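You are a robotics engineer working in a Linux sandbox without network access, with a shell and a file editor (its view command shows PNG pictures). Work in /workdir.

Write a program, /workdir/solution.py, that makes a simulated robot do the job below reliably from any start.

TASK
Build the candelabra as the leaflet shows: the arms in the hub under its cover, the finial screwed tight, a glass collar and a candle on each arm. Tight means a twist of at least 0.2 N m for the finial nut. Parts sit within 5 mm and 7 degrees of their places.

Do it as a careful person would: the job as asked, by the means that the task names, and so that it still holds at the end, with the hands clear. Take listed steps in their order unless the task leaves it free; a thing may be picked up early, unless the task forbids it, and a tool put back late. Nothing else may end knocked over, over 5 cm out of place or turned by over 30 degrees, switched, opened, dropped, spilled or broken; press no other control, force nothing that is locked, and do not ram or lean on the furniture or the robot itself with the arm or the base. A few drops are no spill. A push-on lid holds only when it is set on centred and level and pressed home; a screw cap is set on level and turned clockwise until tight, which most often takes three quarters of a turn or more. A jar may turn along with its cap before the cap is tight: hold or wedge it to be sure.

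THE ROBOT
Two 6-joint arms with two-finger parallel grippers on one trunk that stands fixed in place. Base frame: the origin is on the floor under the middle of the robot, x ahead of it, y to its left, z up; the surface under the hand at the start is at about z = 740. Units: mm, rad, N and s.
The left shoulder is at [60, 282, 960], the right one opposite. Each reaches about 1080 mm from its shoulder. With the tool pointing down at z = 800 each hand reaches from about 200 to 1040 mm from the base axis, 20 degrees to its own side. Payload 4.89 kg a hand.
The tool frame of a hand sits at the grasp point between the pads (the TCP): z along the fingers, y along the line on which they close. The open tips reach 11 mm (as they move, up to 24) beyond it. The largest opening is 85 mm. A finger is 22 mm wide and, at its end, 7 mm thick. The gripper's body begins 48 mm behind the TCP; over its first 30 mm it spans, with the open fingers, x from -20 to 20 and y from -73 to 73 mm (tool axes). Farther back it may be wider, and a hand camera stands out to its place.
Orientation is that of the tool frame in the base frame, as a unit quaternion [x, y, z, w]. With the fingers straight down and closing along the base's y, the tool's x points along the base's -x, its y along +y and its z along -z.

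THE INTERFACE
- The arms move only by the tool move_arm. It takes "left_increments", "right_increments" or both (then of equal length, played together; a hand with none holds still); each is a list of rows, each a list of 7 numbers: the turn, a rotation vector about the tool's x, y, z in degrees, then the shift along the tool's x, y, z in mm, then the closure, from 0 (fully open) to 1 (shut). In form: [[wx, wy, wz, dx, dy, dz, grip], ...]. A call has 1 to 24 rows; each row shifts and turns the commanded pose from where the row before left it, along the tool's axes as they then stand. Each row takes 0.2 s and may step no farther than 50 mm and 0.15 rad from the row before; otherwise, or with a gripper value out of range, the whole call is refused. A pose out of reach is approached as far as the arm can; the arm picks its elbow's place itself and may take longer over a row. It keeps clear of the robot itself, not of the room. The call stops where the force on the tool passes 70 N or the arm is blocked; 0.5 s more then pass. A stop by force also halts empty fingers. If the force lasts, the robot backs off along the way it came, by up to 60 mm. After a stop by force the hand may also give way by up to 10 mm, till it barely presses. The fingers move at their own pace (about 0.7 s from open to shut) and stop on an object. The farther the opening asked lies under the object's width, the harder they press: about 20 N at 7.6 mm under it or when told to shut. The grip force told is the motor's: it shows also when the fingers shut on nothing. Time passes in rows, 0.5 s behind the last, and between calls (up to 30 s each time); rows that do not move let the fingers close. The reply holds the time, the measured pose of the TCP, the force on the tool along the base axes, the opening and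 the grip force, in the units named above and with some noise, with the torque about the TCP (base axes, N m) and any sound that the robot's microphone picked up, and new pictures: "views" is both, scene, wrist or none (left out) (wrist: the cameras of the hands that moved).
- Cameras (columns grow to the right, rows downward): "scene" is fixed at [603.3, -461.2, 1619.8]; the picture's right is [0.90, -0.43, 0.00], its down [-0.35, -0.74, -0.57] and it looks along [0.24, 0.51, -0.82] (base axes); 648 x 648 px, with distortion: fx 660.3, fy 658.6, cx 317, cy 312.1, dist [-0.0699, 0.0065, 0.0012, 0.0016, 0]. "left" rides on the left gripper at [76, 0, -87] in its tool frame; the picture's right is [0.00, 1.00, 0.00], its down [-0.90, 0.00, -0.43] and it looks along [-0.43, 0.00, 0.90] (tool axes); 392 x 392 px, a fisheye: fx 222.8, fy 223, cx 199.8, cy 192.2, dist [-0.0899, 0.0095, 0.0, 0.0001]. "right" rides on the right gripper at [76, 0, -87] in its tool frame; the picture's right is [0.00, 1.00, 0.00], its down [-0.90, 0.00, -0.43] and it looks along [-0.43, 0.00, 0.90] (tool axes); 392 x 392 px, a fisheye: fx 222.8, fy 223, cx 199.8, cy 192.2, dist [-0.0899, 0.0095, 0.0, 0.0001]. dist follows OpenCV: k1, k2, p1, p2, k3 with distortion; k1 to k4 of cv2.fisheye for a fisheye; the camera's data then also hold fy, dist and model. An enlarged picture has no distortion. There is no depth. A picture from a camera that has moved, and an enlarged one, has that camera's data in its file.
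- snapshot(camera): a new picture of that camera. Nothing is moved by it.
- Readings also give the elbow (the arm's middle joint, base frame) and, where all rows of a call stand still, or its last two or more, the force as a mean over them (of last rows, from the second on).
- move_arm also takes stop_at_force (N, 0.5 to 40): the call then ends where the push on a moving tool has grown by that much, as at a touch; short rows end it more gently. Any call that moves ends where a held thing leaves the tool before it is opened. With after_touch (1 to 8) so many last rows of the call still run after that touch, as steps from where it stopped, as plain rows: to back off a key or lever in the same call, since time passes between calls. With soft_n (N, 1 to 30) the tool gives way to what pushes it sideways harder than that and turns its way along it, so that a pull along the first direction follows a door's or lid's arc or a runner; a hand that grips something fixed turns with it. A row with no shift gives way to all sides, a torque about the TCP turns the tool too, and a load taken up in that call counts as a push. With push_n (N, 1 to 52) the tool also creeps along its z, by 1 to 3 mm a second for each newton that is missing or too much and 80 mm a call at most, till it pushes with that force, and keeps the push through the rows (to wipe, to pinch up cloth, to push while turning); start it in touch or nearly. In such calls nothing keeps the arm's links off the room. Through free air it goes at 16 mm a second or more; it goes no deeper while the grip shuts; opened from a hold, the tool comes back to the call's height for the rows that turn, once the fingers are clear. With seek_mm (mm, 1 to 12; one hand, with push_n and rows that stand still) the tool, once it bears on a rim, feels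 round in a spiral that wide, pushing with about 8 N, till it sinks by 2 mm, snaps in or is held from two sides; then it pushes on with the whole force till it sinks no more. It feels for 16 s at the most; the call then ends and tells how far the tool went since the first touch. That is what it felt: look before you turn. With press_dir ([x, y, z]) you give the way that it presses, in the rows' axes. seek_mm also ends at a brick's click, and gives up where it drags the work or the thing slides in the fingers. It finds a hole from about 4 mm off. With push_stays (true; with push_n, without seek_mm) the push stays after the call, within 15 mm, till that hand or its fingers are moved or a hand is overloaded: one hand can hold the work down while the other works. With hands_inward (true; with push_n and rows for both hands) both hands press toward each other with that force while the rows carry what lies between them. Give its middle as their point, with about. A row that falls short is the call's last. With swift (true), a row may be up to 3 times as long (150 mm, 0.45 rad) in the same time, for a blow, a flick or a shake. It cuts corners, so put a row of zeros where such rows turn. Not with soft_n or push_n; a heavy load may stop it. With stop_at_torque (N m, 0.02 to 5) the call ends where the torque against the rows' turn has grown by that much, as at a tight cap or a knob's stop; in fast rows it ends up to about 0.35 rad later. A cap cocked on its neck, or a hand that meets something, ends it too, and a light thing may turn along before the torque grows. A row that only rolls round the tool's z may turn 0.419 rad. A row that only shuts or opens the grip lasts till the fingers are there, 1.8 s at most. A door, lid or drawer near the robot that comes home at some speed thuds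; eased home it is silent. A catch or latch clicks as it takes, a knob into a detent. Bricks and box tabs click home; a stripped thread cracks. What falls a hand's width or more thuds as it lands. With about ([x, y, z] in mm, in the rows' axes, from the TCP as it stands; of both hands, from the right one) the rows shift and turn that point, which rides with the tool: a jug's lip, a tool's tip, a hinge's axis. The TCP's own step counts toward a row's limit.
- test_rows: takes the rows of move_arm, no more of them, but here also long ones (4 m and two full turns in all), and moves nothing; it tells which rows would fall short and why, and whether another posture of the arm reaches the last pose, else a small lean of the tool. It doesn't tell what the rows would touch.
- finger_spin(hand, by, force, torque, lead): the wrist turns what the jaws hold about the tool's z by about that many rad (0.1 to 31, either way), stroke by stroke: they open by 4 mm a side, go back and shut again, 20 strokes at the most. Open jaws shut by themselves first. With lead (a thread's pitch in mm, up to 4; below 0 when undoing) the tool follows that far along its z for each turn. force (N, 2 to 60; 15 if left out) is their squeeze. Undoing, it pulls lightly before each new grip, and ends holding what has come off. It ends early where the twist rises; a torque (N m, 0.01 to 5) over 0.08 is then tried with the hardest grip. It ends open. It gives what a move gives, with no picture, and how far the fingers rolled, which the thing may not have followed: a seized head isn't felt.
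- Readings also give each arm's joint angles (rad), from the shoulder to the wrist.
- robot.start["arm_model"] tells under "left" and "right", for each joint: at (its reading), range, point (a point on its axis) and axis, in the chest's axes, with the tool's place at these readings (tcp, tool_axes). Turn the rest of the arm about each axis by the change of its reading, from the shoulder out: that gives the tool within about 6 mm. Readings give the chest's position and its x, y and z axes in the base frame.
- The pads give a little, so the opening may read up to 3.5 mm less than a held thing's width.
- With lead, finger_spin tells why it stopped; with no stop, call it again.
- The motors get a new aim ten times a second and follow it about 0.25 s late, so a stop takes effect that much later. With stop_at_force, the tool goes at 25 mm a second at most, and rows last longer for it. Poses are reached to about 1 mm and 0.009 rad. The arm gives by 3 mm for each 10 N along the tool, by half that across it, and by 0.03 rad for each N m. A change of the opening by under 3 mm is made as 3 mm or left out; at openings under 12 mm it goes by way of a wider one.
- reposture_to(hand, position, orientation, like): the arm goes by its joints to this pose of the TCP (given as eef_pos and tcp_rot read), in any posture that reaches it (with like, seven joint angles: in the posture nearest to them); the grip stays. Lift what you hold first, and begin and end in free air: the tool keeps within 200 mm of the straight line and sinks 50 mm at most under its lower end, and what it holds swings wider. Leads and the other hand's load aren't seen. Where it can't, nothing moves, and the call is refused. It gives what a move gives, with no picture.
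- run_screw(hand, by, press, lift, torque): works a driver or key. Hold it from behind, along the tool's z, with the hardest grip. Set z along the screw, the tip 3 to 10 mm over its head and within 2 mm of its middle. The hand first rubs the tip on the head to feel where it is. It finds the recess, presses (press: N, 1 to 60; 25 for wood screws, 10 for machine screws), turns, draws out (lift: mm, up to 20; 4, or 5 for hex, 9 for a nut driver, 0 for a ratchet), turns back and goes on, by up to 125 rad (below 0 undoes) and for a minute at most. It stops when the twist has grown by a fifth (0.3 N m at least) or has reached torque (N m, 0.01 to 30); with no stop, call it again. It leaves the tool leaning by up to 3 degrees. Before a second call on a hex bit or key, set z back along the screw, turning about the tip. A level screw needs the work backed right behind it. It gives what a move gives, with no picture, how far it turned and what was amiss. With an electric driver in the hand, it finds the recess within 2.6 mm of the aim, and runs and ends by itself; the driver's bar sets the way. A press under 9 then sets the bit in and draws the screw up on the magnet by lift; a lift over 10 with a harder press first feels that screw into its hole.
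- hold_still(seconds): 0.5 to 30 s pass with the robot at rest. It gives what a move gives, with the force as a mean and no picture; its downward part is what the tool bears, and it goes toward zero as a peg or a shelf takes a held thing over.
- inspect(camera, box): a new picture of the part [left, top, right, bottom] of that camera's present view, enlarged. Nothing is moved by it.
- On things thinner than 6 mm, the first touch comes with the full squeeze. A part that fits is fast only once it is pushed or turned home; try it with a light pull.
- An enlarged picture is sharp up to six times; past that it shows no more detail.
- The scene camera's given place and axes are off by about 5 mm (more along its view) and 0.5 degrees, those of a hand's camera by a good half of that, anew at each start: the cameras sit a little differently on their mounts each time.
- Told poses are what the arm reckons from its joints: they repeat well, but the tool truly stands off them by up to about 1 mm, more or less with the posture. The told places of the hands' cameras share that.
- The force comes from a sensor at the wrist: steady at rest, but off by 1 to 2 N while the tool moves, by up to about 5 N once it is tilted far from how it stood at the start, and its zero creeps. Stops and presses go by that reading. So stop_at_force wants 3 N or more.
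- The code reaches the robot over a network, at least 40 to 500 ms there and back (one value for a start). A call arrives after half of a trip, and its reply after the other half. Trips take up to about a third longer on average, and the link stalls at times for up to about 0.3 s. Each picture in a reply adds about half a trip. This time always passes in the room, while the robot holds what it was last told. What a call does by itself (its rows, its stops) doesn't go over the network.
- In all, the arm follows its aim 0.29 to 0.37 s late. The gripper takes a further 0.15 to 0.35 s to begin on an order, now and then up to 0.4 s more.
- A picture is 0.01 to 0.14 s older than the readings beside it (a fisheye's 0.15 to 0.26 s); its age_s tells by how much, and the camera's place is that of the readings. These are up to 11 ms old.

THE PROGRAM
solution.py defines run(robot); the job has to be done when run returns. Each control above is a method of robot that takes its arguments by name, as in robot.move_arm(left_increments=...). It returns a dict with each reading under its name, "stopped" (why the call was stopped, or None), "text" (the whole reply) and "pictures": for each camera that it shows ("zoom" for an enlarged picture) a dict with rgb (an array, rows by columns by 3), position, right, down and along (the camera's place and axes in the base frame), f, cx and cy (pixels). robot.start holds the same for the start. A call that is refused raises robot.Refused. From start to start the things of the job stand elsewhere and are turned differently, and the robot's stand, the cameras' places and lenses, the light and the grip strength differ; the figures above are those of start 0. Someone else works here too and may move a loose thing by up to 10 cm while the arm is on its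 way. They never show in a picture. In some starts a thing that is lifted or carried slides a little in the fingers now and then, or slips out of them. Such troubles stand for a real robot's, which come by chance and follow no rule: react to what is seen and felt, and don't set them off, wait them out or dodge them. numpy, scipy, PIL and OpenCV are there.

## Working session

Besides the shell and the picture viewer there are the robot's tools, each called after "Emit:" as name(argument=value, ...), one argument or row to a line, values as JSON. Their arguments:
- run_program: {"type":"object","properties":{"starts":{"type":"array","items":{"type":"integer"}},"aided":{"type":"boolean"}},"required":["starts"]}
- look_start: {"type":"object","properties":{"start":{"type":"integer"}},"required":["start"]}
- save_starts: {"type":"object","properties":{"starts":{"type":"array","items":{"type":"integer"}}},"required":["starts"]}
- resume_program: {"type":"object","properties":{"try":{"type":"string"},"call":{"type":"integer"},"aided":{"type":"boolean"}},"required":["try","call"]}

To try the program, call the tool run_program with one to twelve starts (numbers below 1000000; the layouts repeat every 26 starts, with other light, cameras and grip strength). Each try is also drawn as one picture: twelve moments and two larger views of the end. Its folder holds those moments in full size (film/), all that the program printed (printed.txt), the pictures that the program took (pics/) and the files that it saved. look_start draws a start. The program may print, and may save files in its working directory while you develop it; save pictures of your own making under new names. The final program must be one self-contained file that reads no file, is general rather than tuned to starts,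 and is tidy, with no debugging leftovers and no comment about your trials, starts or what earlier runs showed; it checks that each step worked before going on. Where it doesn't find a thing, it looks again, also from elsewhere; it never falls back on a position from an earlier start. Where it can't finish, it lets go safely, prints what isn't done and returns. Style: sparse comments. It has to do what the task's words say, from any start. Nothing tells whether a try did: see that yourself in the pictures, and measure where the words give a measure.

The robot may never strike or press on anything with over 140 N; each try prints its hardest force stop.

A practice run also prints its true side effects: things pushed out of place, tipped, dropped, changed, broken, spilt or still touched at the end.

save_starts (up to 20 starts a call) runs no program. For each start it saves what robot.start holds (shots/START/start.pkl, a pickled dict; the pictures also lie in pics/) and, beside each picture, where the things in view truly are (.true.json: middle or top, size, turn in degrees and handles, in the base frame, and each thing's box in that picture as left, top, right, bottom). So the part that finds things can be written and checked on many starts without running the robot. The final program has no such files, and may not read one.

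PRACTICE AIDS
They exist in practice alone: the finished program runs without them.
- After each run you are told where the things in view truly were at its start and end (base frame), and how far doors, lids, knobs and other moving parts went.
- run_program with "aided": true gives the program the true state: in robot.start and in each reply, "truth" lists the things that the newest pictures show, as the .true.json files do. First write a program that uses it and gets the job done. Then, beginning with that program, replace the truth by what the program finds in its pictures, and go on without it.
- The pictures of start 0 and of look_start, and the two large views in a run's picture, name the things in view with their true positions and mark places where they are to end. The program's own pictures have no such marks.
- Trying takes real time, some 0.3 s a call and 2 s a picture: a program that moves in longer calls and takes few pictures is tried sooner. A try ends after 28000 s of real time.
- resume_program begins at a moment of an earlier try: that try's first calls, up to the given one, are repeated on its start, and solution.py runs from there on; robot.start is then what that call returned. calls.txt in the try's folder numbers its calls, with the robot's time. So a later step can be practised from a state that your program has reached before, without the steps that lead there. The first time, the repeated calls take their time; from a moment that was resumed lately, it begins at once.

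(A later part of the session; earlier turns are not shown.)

```bash
cd /workdir/dev && cat f_rig.py
```

```text
# ---------------------------------------------------------------- moving and looking

BOLD, WARY, CARRYING = range(3)


class Trouble(Exception):
    """Something went otherwise than planned; the step is taken up again from a new look."""


class Hand:
    def __init__(self, name, start):
        self.name, self.chain = name, Chain(name, start)
        self.lens = {key: start['pictures'][name][key] for key in ('f', 'fy', 'cx', 'cy', 'dist')}
        self.mount, self.closure, self.stalls = MOUNT, 0.0, 0
        self.load = self.grasp = self.other = None
        self.home = pose(DOWN, (560, self.chain.side * 470, 1080))
        self.read(start)

    def read(self, reply):
        if self.name + '_eef_pos' in reply:
            get = lambda key: np.array(reply[f'{self.name}_{key}'], float)
            self.T = pose(Rotation.from_quat(get('tcp_rot')).as_matrix(), get('eef_pos'))
            self.opening, self.force, self.torque = float(get('opening')), get('wrist_force'), get('ft_torque')
            if self.load:
                self.load.T = self.T @ inv(self.grasp.tool)

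    @property
    def joints(self):
        return self.chain.inverse(self.T)[0]

    def body(self, T=None, opening=None):
        T, opening = (self.T, self.opening) if T is None else (T, opening)
        balls = self.chain.balls(self.chain.inverse(T)[0])
        return [Thing(gripper(round(opening)), T)] + [Thing(Ball(), pose(p=p)) for p in balls]

    def strain(self, tools, margin=0.05):
        """How awkward the tool poses are: infinite out of reach."""
        slack = self.chain.inverse(tools)[1]
        return np.where(slack < margin, np.inf, 3 * np.maximum(1 - slack, 0) ** 2 + (angle(tools[..., :3, 2], -EZ) / 40) ** 2)


def least_gaps(P, wanted, things):
    gaps = P[..., 2] - TABLE
    low, high = P.min((0, 1)), P.max((0, 1))
    for thing in things:
        middle, reach = thing.middle, thing.shape.reach + np.max(wanted) + 25
        if norm(np.clip(middle, low, high) - middle) < reach:
            near = np.sum((P - middle) ** 2, -1) < reach ** 2
            if near.any():
                gaps[near] = np.minimum(gaps[near], thing.distance(P[near]))
    return np.minimum((gaps - wanted).min(1), 25)


def room(hand, tools, opening, things):
    """The gap that the arm keeps to the table and the things at each of the tool poses."""
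    claw, (q, slack) = gripper(round(opening)), hand.chain.inverse(tools)
    gaps = np.minimum(least_gaps(apply(tools, claw.skin), claw.room, things), least_gaps(hand.chain.balls(q), Ball.reach + 5, things))
    return np.where(slack < 0, -99, gaps)


def back(T, distance):
    return moved(T, -np.asarray(distance, float)[..., None] * T[..., :3, 2])


def above(T, distance):
    return moved(T, np.asarray(distance, float)[..., None] * EZ)


class Rig:
    """The two hands among the things on the table."""

    def __init__(self, robot):
        self.robot, self.table, self.things, self.ghosts = robot, None, [], []
        self.hands = left, right = [Hand(name, robot.start) for name in HANDS]
        left.other, right.other = right, left

    def call(self, control, **arguments):
        try:
            reply = getattr(self.robot, control)(**arguments)
        except self.robot.Refused as refusal:
            raise Trouble(f'{control} was refused: {refusal}')
        self.trace(control, arguments, reply)  #D
        for hand in self.hands:
            hand.read(reply)
            if hand.load and hand.opening < max(hand.grasp.width - 9, 3):
                thing, hand.load, thing.lost = hand.load, None, True
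                raise Trouble(f'the {thing.name} slipped out of the fingers')
        return reply

    def rest(self, seconds=0.5):
        self.call('hold_still', seconds=seconds)

    def follow(self, hand, path, **options):
        """Takes the tool through the poses, and tells why it stopped if it did."""
        for first in range(0, len(path), 24):
            poses = np.concatenate([hand.T[None], path[first:first + 24]])
            poses = np.concatenate([poses[:1], line(*poses[:2], 48, 0.145), poses[2:]])
            steps = inv(poses[:-1]) @ poses[1:]
            turns = np.degrees(Rotation.from_matrix(steps[:, :3, :3]).as_rotvec())
            rows = np.c_[turns, steps[:, :3, 3], np.full(len(steps), hand.closure)].tolist()
            for part in (rows[:-24], rows[-24:]):
                stopped = part and self.call('move_arm', **{hand.name + '_increments': part}, **options)['stopped']
                if stopped:
                    return stopped
        return None

    def glide(self, hand, T, step=25.0):
        self.go(hand, line(hand.T, T, step, 0.1))

    def go(self, hand, path):
        stopped = self.follow(hand, path)
        if stopped or norm(hand.T[:3, 3] - path[-1, :3, 3]) > 8:
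            self.rest(1.0)
            if stopped or norm(hand.T[:3, 3] - path[-1, :3, 3]) > 8:
                hand.stalls += 1
                raise Trouble(f'the {hand.name} arm did not get there: {stopped}')

    def feel(self, hand, T, force, step):
        """Goes straight toward the pose, and tells whether something stopped it."""
        return bool(self.follow(hand, line(hand.T, T, step, 0.05), stop_at_force=force))

    def grip(self, hand, opening):
        hand.closure = float(np.clip(1 - opening / 85, 0, 1))
        if abs(hand.opening - opening) > 2:
            self.call('move_arm', **{hand.name + '_increments': [[0, 0, 0, 0, 0, 0, hand.closure]]})

    def obstacles(self, hand):
        """What the hand has to keep off. The ghosts stand where a part may have been left on the candelabra."""
        things = [thing for thing in self.things if thing is not hand.load and not thing.lost]
        return things + hand.other.body() + ([] if hand.load else self.ghosts)

    def clearance(self, hand, tools, things):
        gaps = room(hand, tools, hand.opening, things)
        if hand.load:
            gaps = np.minimum(gaps, least_gaps(apply(tools @ inv(hand.grasp.tool), hand.load.shape.skin), 0, things))
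        return gaps

    def detours(self, hand, goal, care):
        """The stops of ways to the goal: none, then over ever greater heights, then nearer the shoulder, then to all sides."""
        heights = np.arange(max(min(hand.T[2, 3], goal[2, 3]) + 30, 890) + 50 * hand.stalls, 1180, 40)
        raised = [[above(T, max(height - T[2, 3], 0)) for T in (hand.T, goal)] for height in heights]
        if care == CARRYING and (brink := self.table[0, 0] + 120 - hand.load.middle[0]) > 20:
            yield from ([moved(first, min(brink, 80) * EX), last] for first, last in raised[:2])
        if not hand.stalls:
            yield []
        for inward, stops in itertools.product([0] if care == CARRYING else [0, 70, 160], raised):
            yield [moved(T, inward * unit((hand.chain.base - T[:3, 3]) * [1, 1, 0])) for T in stops]
        for shifts in () if care else np.random.default_rng(hand.stalls).normal((-30, 0, 70), 90, (60, 2, 3)):
            yield [moved(T, shift) for T, shift in zip((hand.T, goal), shifts)]

    def route(self, hand, goal):
        """Tool poses of a clear way to the goal, or None. If it can, it passes over all loose things and keeps a load over the table."""
        things, ends, skin = self.obstacles(hand), np.array([hand.T, goal]), gripper(round(hand.opening)).skin[::5]
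        if hand.load:
            skin = np.r_[skin, apply(inv(hand.grasp.tool), hand.load.shape.skin[::5])]
        gaps, lows = np.maximum(self.clearance(hand, ends, things) - 1, -2), apply(ends, skin)[..., 2].min(1)
        for care in (CARRYING, WARY, BOLD)[not hand.load:]:
            point = apply(inv(hand.T), hand.load.middle) if care == CARRYING else None
            for stops in self.detours(hand, goal, care):
                q, slack = hand.chain.inverse(np.array([hand.T, *stops, goal]))
                if slack[1:].min() < 0:
                    continue
                tools = hand.chain.tour(q, 0.3, point)
                away = tools[:, None, :3, 3] - ends[:, :3, 3]
                floor = np.minimum((lows - 12 + 0.7 * norm(away[..., :2])).min(1), TALLEST)
                if care and (apply(tools, skin)[..., 2].min(1) < floor).any():
                    continue
                if point is not None and np.abs(np.diff(hand.chain.inverse(tools)[0], axis=0)).max(initial=0) > 8:
                    continue
                if (self.clearance(hand, tools, things) >= np.minimum((gaps + 0.12 * bool(care) * norm(away)).min(1), 15)).all():
                    self.note('route', hand.load.name, care, len(stops), *[f(apply(tools, apply(inv(hand.T), hand.load.middle)), 0) for f in (np.min, np.max)]) if hand.load else 0  #D
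                    return hand.chain.tour(q, 0.45 if hand.load else 1.0, point)
        return None

    def travel(self, hand, goal):
        if norm(goal[:3, 3] - hand.T[:3, 3]) < 1 and norm(turn_between(hand.T, goal)) < 0.01:
            return
        path = self.route(hand, goal)
        if path is None and (goal is hand.home or not hand.other.load):
            if (aside := self.route(hand.other, hand.other.home)) is not None:
                self.go(hand.other, aside)
                path = self.route(hand, goal)
        if path is None:
            raise Trouble(f'there is no clear way for the {hand.name} arm')
        self.go(hand, path)

    def park(self, hand):
        if norm(hand.T[:3, 3] - hand.home[:3, 3]) > 10:
            self.travel(hand, hand.home)

    def picture(self, hand, P, size):
        """An enlarged picture, about so many mm wide, of the point."""
        lens, q = hand.lens, apply(inv(hand.T @ hand.mount), P)
        off = np.radians(angle(q, EZ))
        off *= np.polyval([*lens['dist'][::-1], 1], off ** 2)
        centre = [lens['cx'], lens['cy']] + off * unit(q[:2]) * [lens['f'], lens['fy']]
        half = np.clip(lens['f'] * np.arctan(size / 2 / norm(q)), 33, 150)
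        centre = np.clip(centre, half, 392 - half)
        reply = self.call('inspect', camera=hand.name, box=np.r_[centre - half, centre + half].tolist())
        view = View(reply['pictures']['zoom'], hand.T @ hand.mount).behind(hand.body()[:1] + hand.other.body())
        self.keep(view, hand)  #D
        return view

    def calibrate(self, hand):
        """Finds how the camera sits on the hand from the look of its own open pads."""
        pads = pad_shape(hand.opening)
        views = [self.picture(hand, apply(hand.T, (0, y, -8)), 60).changed(camera=MOUNT, screens=[]) for y in (45, -45)]
        fits = [fit(pads, pose(p=shift * MOUNT[:3, 2]), views, (3, 2, 1.3, 0.8, 0.5, 0.35, 0.25, 0.25), rounds=3) for shift in (0, 6, -6)]
        hand.mount = inv(max(fits, key=lambda T: support(pads, T, views, 0.3))) @ MOUNT

    def aim(self, hand, P, size, taken=(), hiding=(), slants=(0, 20, 35, 50), side=None, avoid=()):
        """Brings the camera to where it sees the point well, from the given side or another than those of the eyes taken."""
        distances = (215, 270) if size < 220 else (300, 360)
        looks = lattice(around(20), slants, [-60, -30, 0, 30, 60, 90, -90, 180], distances)
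        R = rot(EZ, looks[:, 0]) @ rot(EY, -looks[:, 1]) @ rot(EZ, looks[:, 2]) @ rot(EY, 8) @ DOWN
        sights = rot(EZ, looks[:, 0]) @ rot(EY, -looks[:, 1]) @ -EZ
        eyes = P - looks[:, 3:] * sights
        tools = pose(R, eyes - R @ hand.mount[:3, 3])
        q = hand.chain.inverse(tools)[0]
        cost = 0.4 * hand.strain(tools) + norm(q - hand.joints) / 90 + looks[:, 3] / 150
        if side is not None:
            cost += (angle(side, -sights) / 12) ** 2
        elif taken:
            cost += sum((np.maximum(65 - angle(eye - P, -sights), 0) / 17) ** 2 for eye in taken)
        else:
            cost += ((looks[:, 1] - 25) / 20) ** 2
        things, blocked = self.obstacles(hand) + list(avoid), []
        probes = P + 0.2 * size * np.r_[np.eye(3), -np.eye(3)[:2], [[0, 0, 0]]]
        queue = [(cost[k], k, False) for k in np.argsort(cost)[:400] if np.isfinite(cost[k])]
        self.grip(hand, 85)
        while queue and len(blocked) < 5:
            total, k, weighed = heapq.heappop(queue)
            if not weighed:
                hidden = [t.shape.covers(apply(inv(t.T), eyes[k]), apply(inv(t.T), probes)) for t in hiding]
                heapq.heappush(queue, (total + 8 * np.mean(np.any(hidden, 0)), k, True))
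            elif all(norm(q[k] - q[j]) > 45 for j in blocked) and self.clearance(hand, tools[k, None], things)[0] >= 20:
                if (path := self.route(hand, tools[k])) is not None:
                    self.go(hand, path)
                    self.rest()
                    return True
                blocked.append(k)
        return False

    def look_around(self, hand, P, size, count, taken=(), hiding=(), **wishes):
        views = []
        if not hand.other.load:
            self.park(hand.other)
        while len(views) < count and self.aim(hand, P, size, [view.eye for view in [*taken, *views]], hiding, **wishes):
            views.append(self.picture(hand, P, size))
        return views
```

```bash
cd /workdir/dev && cat g_look.py
```

```text
# ---------------------------------------------------------------- keeping track of the parts

PLAIN = {'collar': 0.4, 'cover': 0.38, 'bead': 0.36, 'hub': 0.3, 'candle': 0.38, 'arm': 0.3, 'finial': 0.3}
SURE = {'foot': 0.2, 'collar': 0.35, 'cover': 0.25, 'bead': 0.33, 'hub': 0.25, 'candle': 0.24, 'arm': 0.22, 'finial': 0.24}
SEATED = {'collar': 0.23, 'cover': 0.27, 'bead': 0.22, 'hub': 0.22, 'candle': 0.13, 'arm': 0.15, 'finial': 0.15}


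class Scout(Rig):
    def __init__(self, robot):
        super().__init__(robot)
        self.kit, self.built = make_kit(), []

    def others(self, *excepted):
        return [thing for thing in self.things if not thing.lost and thing not in excepted]

    def free_hand(self, P):
        return min(self.hands, key=lambda hand: norm(P - hand.chain.base) + 1e4 * bool(hand.load))

    def survey(self, shift=0.0):
        views = []
        for hand, stations in zip(self.hands, ((620, 420, 220), (-460, -270, -90, 60))):
            self.grip(hand, 85)
            for y in stations:
                tool = pose(rot(EY, -14) @ DOWN, (770 - shift, y + shift, 1075))
                self.travel(hand, tool)
                self.rest()
                if hand.mount is MOUNT:
                    self.calibrate(hand)
                views += [self.picture(hand, (x, y + shift, BOARD), 375) for x in (690, 900)]
            self.park(hand)
        return views

    def take_stock(self):
        self.things, views = [], self.survey()
        self.table = table_corners(views)
        for names in STOCK:
            missing = self.find(names, views)
            for shift in (60, -35):
                if missing:
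                    missing = self.find(missing, self.survey(shift))
            if missing:
                raise Trouble(f'the {missing[0]} was not found')

    def find(self, names, views, around=None, doubt=False):
        """Adds things of these names that the views show, doubtful ones after a close look. Returns the names left."""
        low, high = self.table + [(-5, 20), (0, -20)]
        if names == ['leaflet']:
            low, high = (1030, -150), (1140, 400)
        elif around is not None:
            low, high = np.maximum(low, around[:2] - 150), np.minimum(high, around[:2] + 150)
        views = without(views, self.others(), self.table, names == ['finial'])
        names, pool, barred = list(names), [], []
        while names and len(barred) < 5:
            known = self.others()
            for name in dict.fromkeys(names):
                if name == 'arm' or name not in [thing.name for thing in pool]:
                    tries = 3 if name in STANDING else 10
                    pool += candidates(self.kit[name], views, known, self.table, low, high, holders(name, known), tries, barred)
            pool = [thing for thing in pool if not thing.intrudes(known, 6)]
            if not pool:
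                break
            for thing in pool:
                housed = thing.name == 'candle' and any(norm(T[:3, 3] - thing.T[:3, 3]) < 8 for T in holders('candle', known))
                thing.score = rate(thing, views) * (1.7 if housed else 1)
            best = max(pool, key=lambda thing: thing.score)
            pool.remove(best)
            self.note('found', best.name, best.middle, best.score)  #D
            if not doubt and best.score >= PLAIN.get(best.name, 0.12) or self.examine(best):
                self.things.append(best)
                names.remove(best.name)
                views = without(views, [best])
            else:
                barred.append(best)
            pool = [t for t in pool if t.name in names and t.score > 0.15 and norm(t.middle - best.middle) > 25]
        return names

    def sharpen(self, thing, views):
        """Fits the thing closely to the views, past the things that hide some of it."""
        views = [view.behind(thing.near(self.others(thing), 40)) for view in views]
        thing.T = fit(thing.shape, thing.T, views, FINE, standing() if thing.name == 'foot' else ())
        if angle(thing.T[:3, 2], EZ) < 3 and thing.name != 'arm':
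            thing.T = fit(thing.shape, thing.T, views, FINE[2:], standing()[:2])
        return rate(thing, views, 0.45)

    def examine(self, thing):
        """Looks closely at the place of a loose thing. Updates its pose, or tells that it is not there."""
        P, shape, known = thing.middle, thing.shape, self.others(thing)
        hand, views = self.free_hand(P), []
        seeds = [thing.T] + [T for T in holders(thing.name, known) if norm(T[:2, 3] - P[:2]) < 60]
        for count, enough in ((2, 1.3), (1, 0.9)):
            views += self.look_around(hand, P, 2 * shape.reach + 60, count, views, thing.near(known, 150))
            clean = without(views, [t for t in thing.near(known, 100) if t.name not in BOARDS])
            pool = candidates(shape, clean, known, self.table, P[:2] - 45, P[:2] + 45, seeds, 6, enough=1.5 * SURE[thing.name])
            bare = without(views, thing.near(known, 100), self.table, fixtures=True)
            pool = [t for t in pool if norm(t.middle - P) < 70 and not t.intrudes(known, 6) and rate(t, bare) > 0.05]
            pool = sorted(pool, key=lambda t: -rate(t, clean))[:3]
            if pool and thing.name == 'bead':
                pool = [self.find_bore(hand, pool[0], views, thing.near(known, 150))]
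            best = max(pool, key=lambda t: self.sharpen_as(t, thing, views), default=None)
            self.note('examined', thing.name, [(t.middle, angle(t.T[:3, 2], EZ), t.score) for t in pool])  #D
            if best and best.score > enough * SURE[thing.name] * shape.likelihood(best.T):
                thing.T, thing.score = best.T, best.score
                self.compare(thing)  #D
                return True
            if not best or best.score < 0.5 * SURE[thing.name]:
                break
        return False

    def find_bore(self, hand, bead, views, near):
        """The bead turned to where its bore is. Takes more views till one looks into the bore."""
        for _ in range(4):
            seen = [view.behind(near) for view in views]
            best = max(bores(bead, seen), key=lambda trial: mouth(trial, seen)[0], default=bead)
            plain, slant = mouth(best, seen)
            self.note('bore', angle(best.T[:3, 2], EZ), plain, slant)  #D
            if plain > 0.4 and slant < 40:
                break
            side = best.T[:3, 2] * np.sign(best.T[2, 2]) if plain > 0.4 else None
            views += self.look_around(hand, bead.middle, 110, 1, views, near, slants=(0, 20, 35, 50, 62, 72), side=side)
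        return best

    def examine_on(self, thing, place):
        """Looks whether the thing is at its place or on the way down to it, and updates its pose."""
        hand, shape, views = self.free_hand(place.point), thing.shape, []
        goals, heights = place.goals[:8 if thing.name == 'hub' else 1], np.arange(0, min(place.depth, 40) + 4, 4)
        thing.lost, self.ghosts = True, place.ghosts(shape)
        for count in (2, 1, 1):
            views += self.look_around(hand, apply(goals[0], shape.middle), 2 * shape.reach + 70, count, views, self.built)
            pool = [Thing(shape, above(goal, height)) for goal in goals for height in heights]
            best = max(pool, key=lambda trial: self.sharpen(trial, views))
            self.note('examined on', thing.name, best.T[:3, 3] - place.point, angle(best.T[:3, 2], EZ), best.score)  #D
            if best.score > SEATED[thing.name]:
                thing.T, thing.lost = best.T, False
            if not 0.55 < best.score / SEATED[thing.name] < 1.4:
                break
        return not thing.lost

    def sharpen_as(self, trial, thing, views):
        was, thing.lost = thing.lost, True
        score = self.sharpen(trial, views)
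        thing.lost = was
        return score

    def recover(self, thing):
        """Finds a thing that is not where it was: nearby first, then anywhere on the table."""
        thing.lost, P = True, np.r_[np.clip(thing.middle[:2], *self.table), BOARD]
        if self.find([thing.name], self.look_around(self.free_hand(P), P, 340, 3), P, doubt=True):
            if all(self.find([thing.name], self.survey(shift), doubt=True) for shift in (0, 60)):
                raise Trouble(f'the {thing.name} was not found again')
        self.things.remove(thing)
        return self.things[-1]

    def aligned(self, view, anchors, screens):
        """The view with its camera shifted so that the anchors are where they are known to be, or None."""
        group, seen = Group(anchors), view.behind(screens)
        D = nudged(group, pose(), seen, 0.01)
        score = support(group, D, [seen], 0.45)
        self.note('aligned', [a.name for a in anchors], D[:3, 3], score)  #D
        return view.changed(camera=inv(D) @ view.camera) if score > 0.2 and norm(apply(D, group.middle) - group.middle) < 2.5 else None

    def riders(self, seat):
        return [seat] + [rider for thing in self.built if thing.seat is seat for rider in self.riders(thing)]

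    def track(self, anchors, views, follow=True):
        """Tells whether the first anchor is about where it was; to follow it updates its pose, and those that it bears."""
        group, seat = Group(anchors), anchors[0]
        turns = {'foot': 0.02, 'hub': (0.1, 0.1, 4), 'arm': (0.1, 0.1, 2) if len(views) < 2 else (0.6, 0.6, 2)}[seat.name]
        ties = leash(group, pose(), (3, 3, 50), turns) + [tie_point(seat.T[:3, 3], EZ, seat.T[:3, 3], 0.2)]
        D = fit(group, pose(), views, (3,) + FINE, ties)
        score = support(group, D, views, 0.45)
        self.note('tracked', seat.name, follow, apply(D, group.middle) - group.middle, np.degrees(turn_between(pose(), D)), score)  #D
        there = score > (0.17 if len(views) < 2 else 0.145)
        for thing in self.riders(seat) if there and follow else ():
            thing.T = D @ thing.T
        return there

    def load_view(self, hand, thing):
        return self.picture(hand, thing.middle, 2 * thing.shape.reach + 30).behind(thing.near(self.others(thing), 40))

    def settle_load(self, hand, T, views):
        shape, turns = hand.load.shape, (0.4, 5, 0.4) if hand.grasp.width < 15 else (1.5, 5, 1.5)
        T = fit(shape, T, views, (3,) + FINE, leash(shape, T, 2, turns, hand.T[:3, :3]))
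        return support(shape, T, views, 0.45), T

    def check_load(self, hand, view):
        """Tells from one view whether the part sits in the fingers as it did, and if so makes its pose more exact."""
        thing, shape = hand.load, hand.load.shape
        T = nudged(shape, thing.T, view)
        score, shift = support(shape, T, [view], 0.45), norm(T[:3, 3] - thing.T[:3, 3])
        firm = shift < 2.2 and score > max(0.8 * SURE[thing.name], 0.8 * self.settle_load(hand, thing.T, [view])[0])
        self.note('load', thing.name, firm, score, self.settle_load(hand, thing.T, [view])[0], (T[:3, 3] - thing.T[:3, 3]) @ hand.T[:3, :3])  #D
        if firm:
            self.regrasp(hand, T)
        return firm

    def measure_load(self, hand, views):
        """Finds from two views how the part sits in the fingers, where it may have slid."""
        thing, shape, axes = hand.load, hand.load.shape, hand.T[:3, :3]
        score, T = self.settle_load(hand, thing.T, views)
        if score < 1.6 * SURE[thing.name]:
            slides = [moved(turned(thing.T, turn * axes[:, 1], apply(hand.T, (0, 0, 10))), axes @ [x, 0, z])
                      for turn in (0, 0.1, -0.1, 0.22, -0.22, 0.4, -0.4, 0.6, -0.6) for x in (0, 5, -5) for z in (0, 5, 11, -5)]
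            slides.sort(key=lambda slid: -support(shape, slid, views, 2.0))
            best = max((self.settle_load(hand, slid, views) for slid in slides[:5]), key=lambda pair: pair[0])
            if best[0] > 1.2 * score:
                score, T = best
        self.note('measured', thing.name, score, (apply(T, shape.middle) - thing.middle) @ axes, np.degrees(turn_between(thing.T, T)) @ axes)  #D
        if score < 0.7 * SURE[thing.name]:
            raise Trouble(f'the {thing.name} is not seen in the fingers')
        self.regrasp(hand, T)
        self.compare(thing)  #D

    def regrasp(self, hand, T):
        hand.load.T, hand.grasp = T, hand.grasp._replace(tool=inv(T) @ hand.T)

    def locate_work(self, hand):
        """Finds the candelabra as far as it is built, where it was or nearby."""
        foot, arms = self.built[0], [thing for thing in self.built if thing.name == 'arm']
        for wide in (False, True):
            if wide:
                views = self.look_around(hand, foot.middle, 380, 3)
                P, loose = foot.middle[:2], self.others(*self.built)
                pool = candidates(foot.shape, without(views, loose, self.table), loose, self.table, P - 150, P + 150, tries=4)
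                if not pool:
                    break
                shift = (max(pool, key=lambda t: rate(t, views)).middle - foot.middle) * [1, 1, 0]
                turns = [turned(pose(p=shift), np.radians(a) * EZ, foot.middle + shift) for a in around(4 if self.built[2:] else 360)]
                self.shift_work(max(turns, key=lambda D: support(Group(self.built[2:] or self.built), D, views, 2.0)))
            group = Group(self.built)
            views = self.look_around(hand, foot.middle + 25 * EZ, 250 if arms else 200, 2)
            views = [view.behind(foot.near(self.others(*self.built), 60)) for view in views]
            ties = leash(group, pose(), (9, 9, 1), (0.02, 0.02, 5))
            D = fit(group, pose(), views, (4, 3) + FINE, ties)
            self.note('work', apply(D, foot.middle), np.degrees(turn_between(pose(), D)), support(group, D, views, 0.45))  #D
            if support(group, D, views, 0.45) > (0.13 if wide else 0.19):
                self.shift_work(D)
                seen = [self.track([arm], [view.behind(t for t in self.built if t is not arm) for view in views]) for arm in arms]
                if wide or all(seen):
                    return
        raise Trouble('the candelabra was not found')

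    def shift_work(self, D):
        for thing in self.built:
            thing.T = D @ thing.T
```

```bash
cd /workdir/dev && cat h_plan.py
```

```text
# ---------------------------------------------------------------- planning grasps

APPROACH = np.array([0, 10, 22, 36, 52, 75.0])
HOVER, PASSING = 70.0, 14.0
SPINS = pose(rot(EZ, around(15)))


class Place(collections.namedtuple('Place', 'name seat offset depth spins')):
    """Where a part belongs: on which thing, and how deep it slides on."""

    @property
    def goals(self):
        return self.seat.T @ self.offset @ self.spins

    @property
    def point(self):
        return apply(self.seat.T, self.offset[:3, 3])

    def lifted(self, goal, height):
        """The part's pose so high over a goal, which is given in the frame of the seat."""
        return self.seat.T @ goal @ pose(p=np.multiply.outer(height, EZ))

    def ghosts(self, shape):
        return [Thing(shape, above(self.goals[0], height)) for height in np.linspace(0, self.depth, 3)]

    def height(self, thing):
        return (thing.T[:3, 3] - self.point) @ self.seat.T[:3, 2]

    def holds(self, thing):
        off = thing.T[:3, 3] - self.point
        return norm(off[:2]) < 3 and off[2] < (10 if self.name == 'finial' else 2.5) and angle(thing.T[:3, 2], EZ) < 6


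def widest(width, clear, margins):
    return next((min(width + margin, 85) for margin in margins if clear(min(width + margin, 85))), None)


class Planner:
    """Finds how a part can get to its place: at once, by way of the table, or from hand to hand."""

    def __init__(self, scout, thing, place, gap=1.5):
        self.scout, self.thing, self.place, self.gap = scout, thing, place, gap
        self.things, self.grasps, self.known = scout.others(thing), grasps(thing.shape), {}

    def once(self, key, work):
            self.known[key] = work()

    def leaving(self, hand, tool, width, things, margins):
        """The opening at which the fingers can come to the pose and close there, or None."""
        if room(hand, tool[None], width + 4, things)[0] < self.gap:
            return None
        return widest(width, lambda opening: room(hand, back(tool, APPROACH), opening, things).min() >= self.gap, margins)

    def settings(self, hand, grasp, goals, rise):
        """The goals at which the hand can set the part on from above and let go, each with that opening and its cost."""
        tools, margin = goals @ grasp.tool, 0.05 + 0.12 * self.gap
        cost = (hand.strain(tools, margin) + hand.strain(above(tools, rise), margin)) / 2
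        cost += norm(hand.chain.inverse(tools)[0] - hand.joints) / 300
        if self.thing.name == 'hub':  # with one socket to the back, no cup stands out over the table's edge
            cost += 1 - np.cos(np.radians(3 * heading(goals[:, :3, 0])))
        for k in np.argsort(cost)[:np.isfinite(cost).sum()]:
            opening = self.leaving(hand, tools[k], grasp.width, self.things, (18, 10))
            if opening and room(hand, above(tools[k], np.linspace(0, rise, 7)), grasp.width, self.things).min() >= self.gap:
                if self.thing.shape.distance(apply(back(grasp.tool, APPROACH), gripper(round(opening)).skin)).min() > 1:
                    yield goals[k], opening, cost[k]

    def direct(self, hand, grasp):
        if self.thing.name == 'arm' and grasp.width > 20:
            return None
        if angle(grasp.tool[:3, 2], -EZ) > (8 if self.thing.name == 'finial' else 65):
            return None
        return self.once((hand.name, grasp.kind), lambda: next(self.settings(hand, grasp, self.place.goals, self.place.depth + HOVER), None))

    def spots(self):
        """Free places on the bare table, the nearest to the middle and to the part first."""
        P = lattice(np.arange(self.scout.table[0, 0] + 55, 900, 25), np.arange(-300, 500, 25), [TABLE + 6])
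        gaps = np.min([thing.distance(P + h * EZ) - 25 * (thing.name not in BOARDS) for thing in self.things for h in (0, 100)], 0)
        cost = norm(P - self.thing.middle) / 200 + np.maximum(90 - gaps, 0) / 25 + np.max([norm(P - h.chain.base) for h in self.scout.hands], 0) / 80
        return [p - 6 * EZ for p in P[np.argsort(cost)][gaps[np.argsort(cost)] > self.thing.shape.reach + 5][:10]]

    def aside(self, hand, grasp, R=None):
        """The setting on a free place of the table, in the attitude R or the part's present one."""
        shape, R = self.thing.shape, self.thing.T[:3, :3] if R is None else R
        if angle(R[:, 2], EZ) < 20 and shape.name != 'arm':
            R = Rotation.from_rotvec(swing(R[:, 2], EZ)).as_matrix() @ R
        goals = SPINS @ pose(R, -R @ shape.middle - ((shape.skin - shape.middle) @ R[2]).min() * EZ)
        return next((setting for spot in self.once('spots', self.spots) for setting in self.settings(hand, grasp, moved(goals, spot), 25)), None)

    def by_table(self, hand, grasp):
        if self.thing.name == 'arm' or angle(grasp.tool[:3, 2], -EZ) > 62:
            return None

        def work():
            for k, spot in enumerate(self.once('spots', self.spots)):
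                setting = next(self.settings(hand, grasp, moved(SPINS, spot), 25), None)
                if setting and self.once(('from', k), lambda: self.pick(pose(p=spot), [self.direct])):
                    return setting
        return self.once(('table', hand.name, grasp.kind), work)

    def apart(self, first, second):
        """The gap between two hands while a part goes from the first grasp to the second."""
        gaps = []
        for still, moving in ((first, second), (second, first)):
            claw = gripper(round(moving.width + PASSING))
            skin = apply(inv(still.tool) @ back(moving.tool, APPROACH[:5:2]), claw.skin)
            near = np.abs(skin - claw.middle).max(-1) < 115
            gaps.append(np.min(gripper(round(still.width)).distance(skin[near]) - np.tile(claw.room, (3, 1))[near], initial=25))
        return min(gaps)

    def by_hands(self, giver, grasp, way=None):
        """Where the giver holds the part out, the other hand's grasp on it, and how awkward that is."""
        taker, way = giver.other, way or self.direct
        _, jaws, axes = np.transpose([g.tool[:3, :3] for g in self.grasps], (2, 0, 1))
        spread, alike = angle(axes, grasp.tool[:3, 2]), np.abs(jaws @ grasp.tool[:3, 1])
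        cost = np.array([g.cost for g in self.grasps]) + np.abs(spread - 110) / 40 + angle(axes, -EZ) / 40 + 0.4 * alike
        options = (k for k in np.argsort(cost) if spread[k] > 60 and way(taker, self.grasps[k]))
        gaps = {k: self.apart(grasp, self.grasps[k]) for k in itertools.islice(options, 18)}
        awkward = {k: cost[k] + max(6 - gap, 0) for k, gap in gaps.items() if gap > 0.6 + self.gap}
        for k in sorted(awkward, key=awkward.get)[:3]:
            meeting = self.meeting(giver, grasp, self.grasps[k])
            if meeting is not None:
                return meeting, self.grasps[k], awkward[k]
        return None

    def meeting(self, giver, grasp, second):
        taker, a = giver.other, lattice(around(30), [0, 25, 45, 65, 85], around(30))
        R = rot(EZ, a[:, 0]) @ rot(EY, -a[:, 1]) @ DOWN @ rot(EZ, a[:, 2]) @ grasp.tool[:3, :3].T
        P = lattice([720, 820], [-80, 40, 160, 280], [880, 960, 1040])
        poses = pose(R[:, None], P - (R @ self.thing.shape.middle)[:, None]).reshape(-1, 4, 4)
        cost = giver.strain(poses @ grasp.tool) + taker.strain(poses @ second.tool) + poses[:, 2, 3] / 150
        for k in np.argsort(cost)[:min(np.isfinite(cost).sum(), 60)]:
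            gives, takes = back(poses[k] @ grasp.tool, [0, 75]), back(poses[k] @ second.tool, [0, 75, 120])
            limbs = giver.body(gives[0], grasp.width)[1:]
            if room(giver, gives, 85, self.things).min() >= 24 and room(taker, takes, 85, self.things + limbs).min() >= 24:
                return poses[k]
        return None

    def by_both(self, giver, grasp):
        return self.by_hands(giver, grasp, self.by_table)

    def pick(self, T, ways, avoided=(), lean=50):
        """The handiest grasp on the part at T from which one of the ways leads on: hand, grasp and opening."""
        tools, own = T @ np.array([g.tool for g in self.grasps]), np.array([g.cost for g in self.grasps])
        for tool in avoided:
            own = own + 3 * (angle(tools[:, :3, 1], tool[:3, 1]) + angle(tools[:, :3, 2], tool[:3, 2]) < 40)
        hands = self.scout.hands
        cost = np.array([hand.strain(tools, 0.15) + hand.strain(back(tools, APPROACH[-1])) + own +
                         norm(T[:3, 3] - hand.chain.base) / 250 for hand in hands])
        cost[:, angle(tools[:, :3, 2], -EZ) > lean] = np.inf
        order = np.argsort(cost, None)[:np.isfinite(cost).sum()]
        things = self.things + [Thing(self.thing.shape, T)]
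        for way in ways:
            alone, found = way not in (self.by_hands, self.by_both), []
            for h, k in zip(*np.unravel_index(order, cost.shape)):
                hand, grasp = hands[h], self.grasps[k]
                if found and cost[h, k] > min(found)[0] + 2 * (not alone) or len(found) > 30:
                    break
                setting = way(hand, grasp) if alone else (None, None, 0)
                if not setting or found and alone and cost[h, k] + setting[2] > min(found)[0]:
                    continue
                gap = room(hand, tools[k, None], grasp.width + 4, self.things)[0]
                opening = gap >= self.gap and widest(
                    grasp.width, lambda w: room(hand, back(tools[k], APPROACH), w, things).min() >= self.gap, (26, 18, 11))
                if opening and room(hand, above(tools[k], [15, 35]), grasp.width, self.things).min() > 0:
                    tight = max(4 - gap, 0) / 2 + (min(grasp.width + 26, 85) - opening) / 10
                    found.append((cost[h, k] + setting[2] + tight, h, k, opening))
            found.sort()
            if not alone:
                passings = ((option, way(hands[option[1]], self.grasps[option[2]])) for option in found)
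                passings = itertools.islice((pair for pair in passings if pair[1]), 6)
                found = [option for option, passing in sorted(passings, key=lambda pair: pair[0][0] + pair[1][2])]
            if found:
                _, h, k, opening = found[0]
                return hands[h], self.grasps[k], opening
        return None
```

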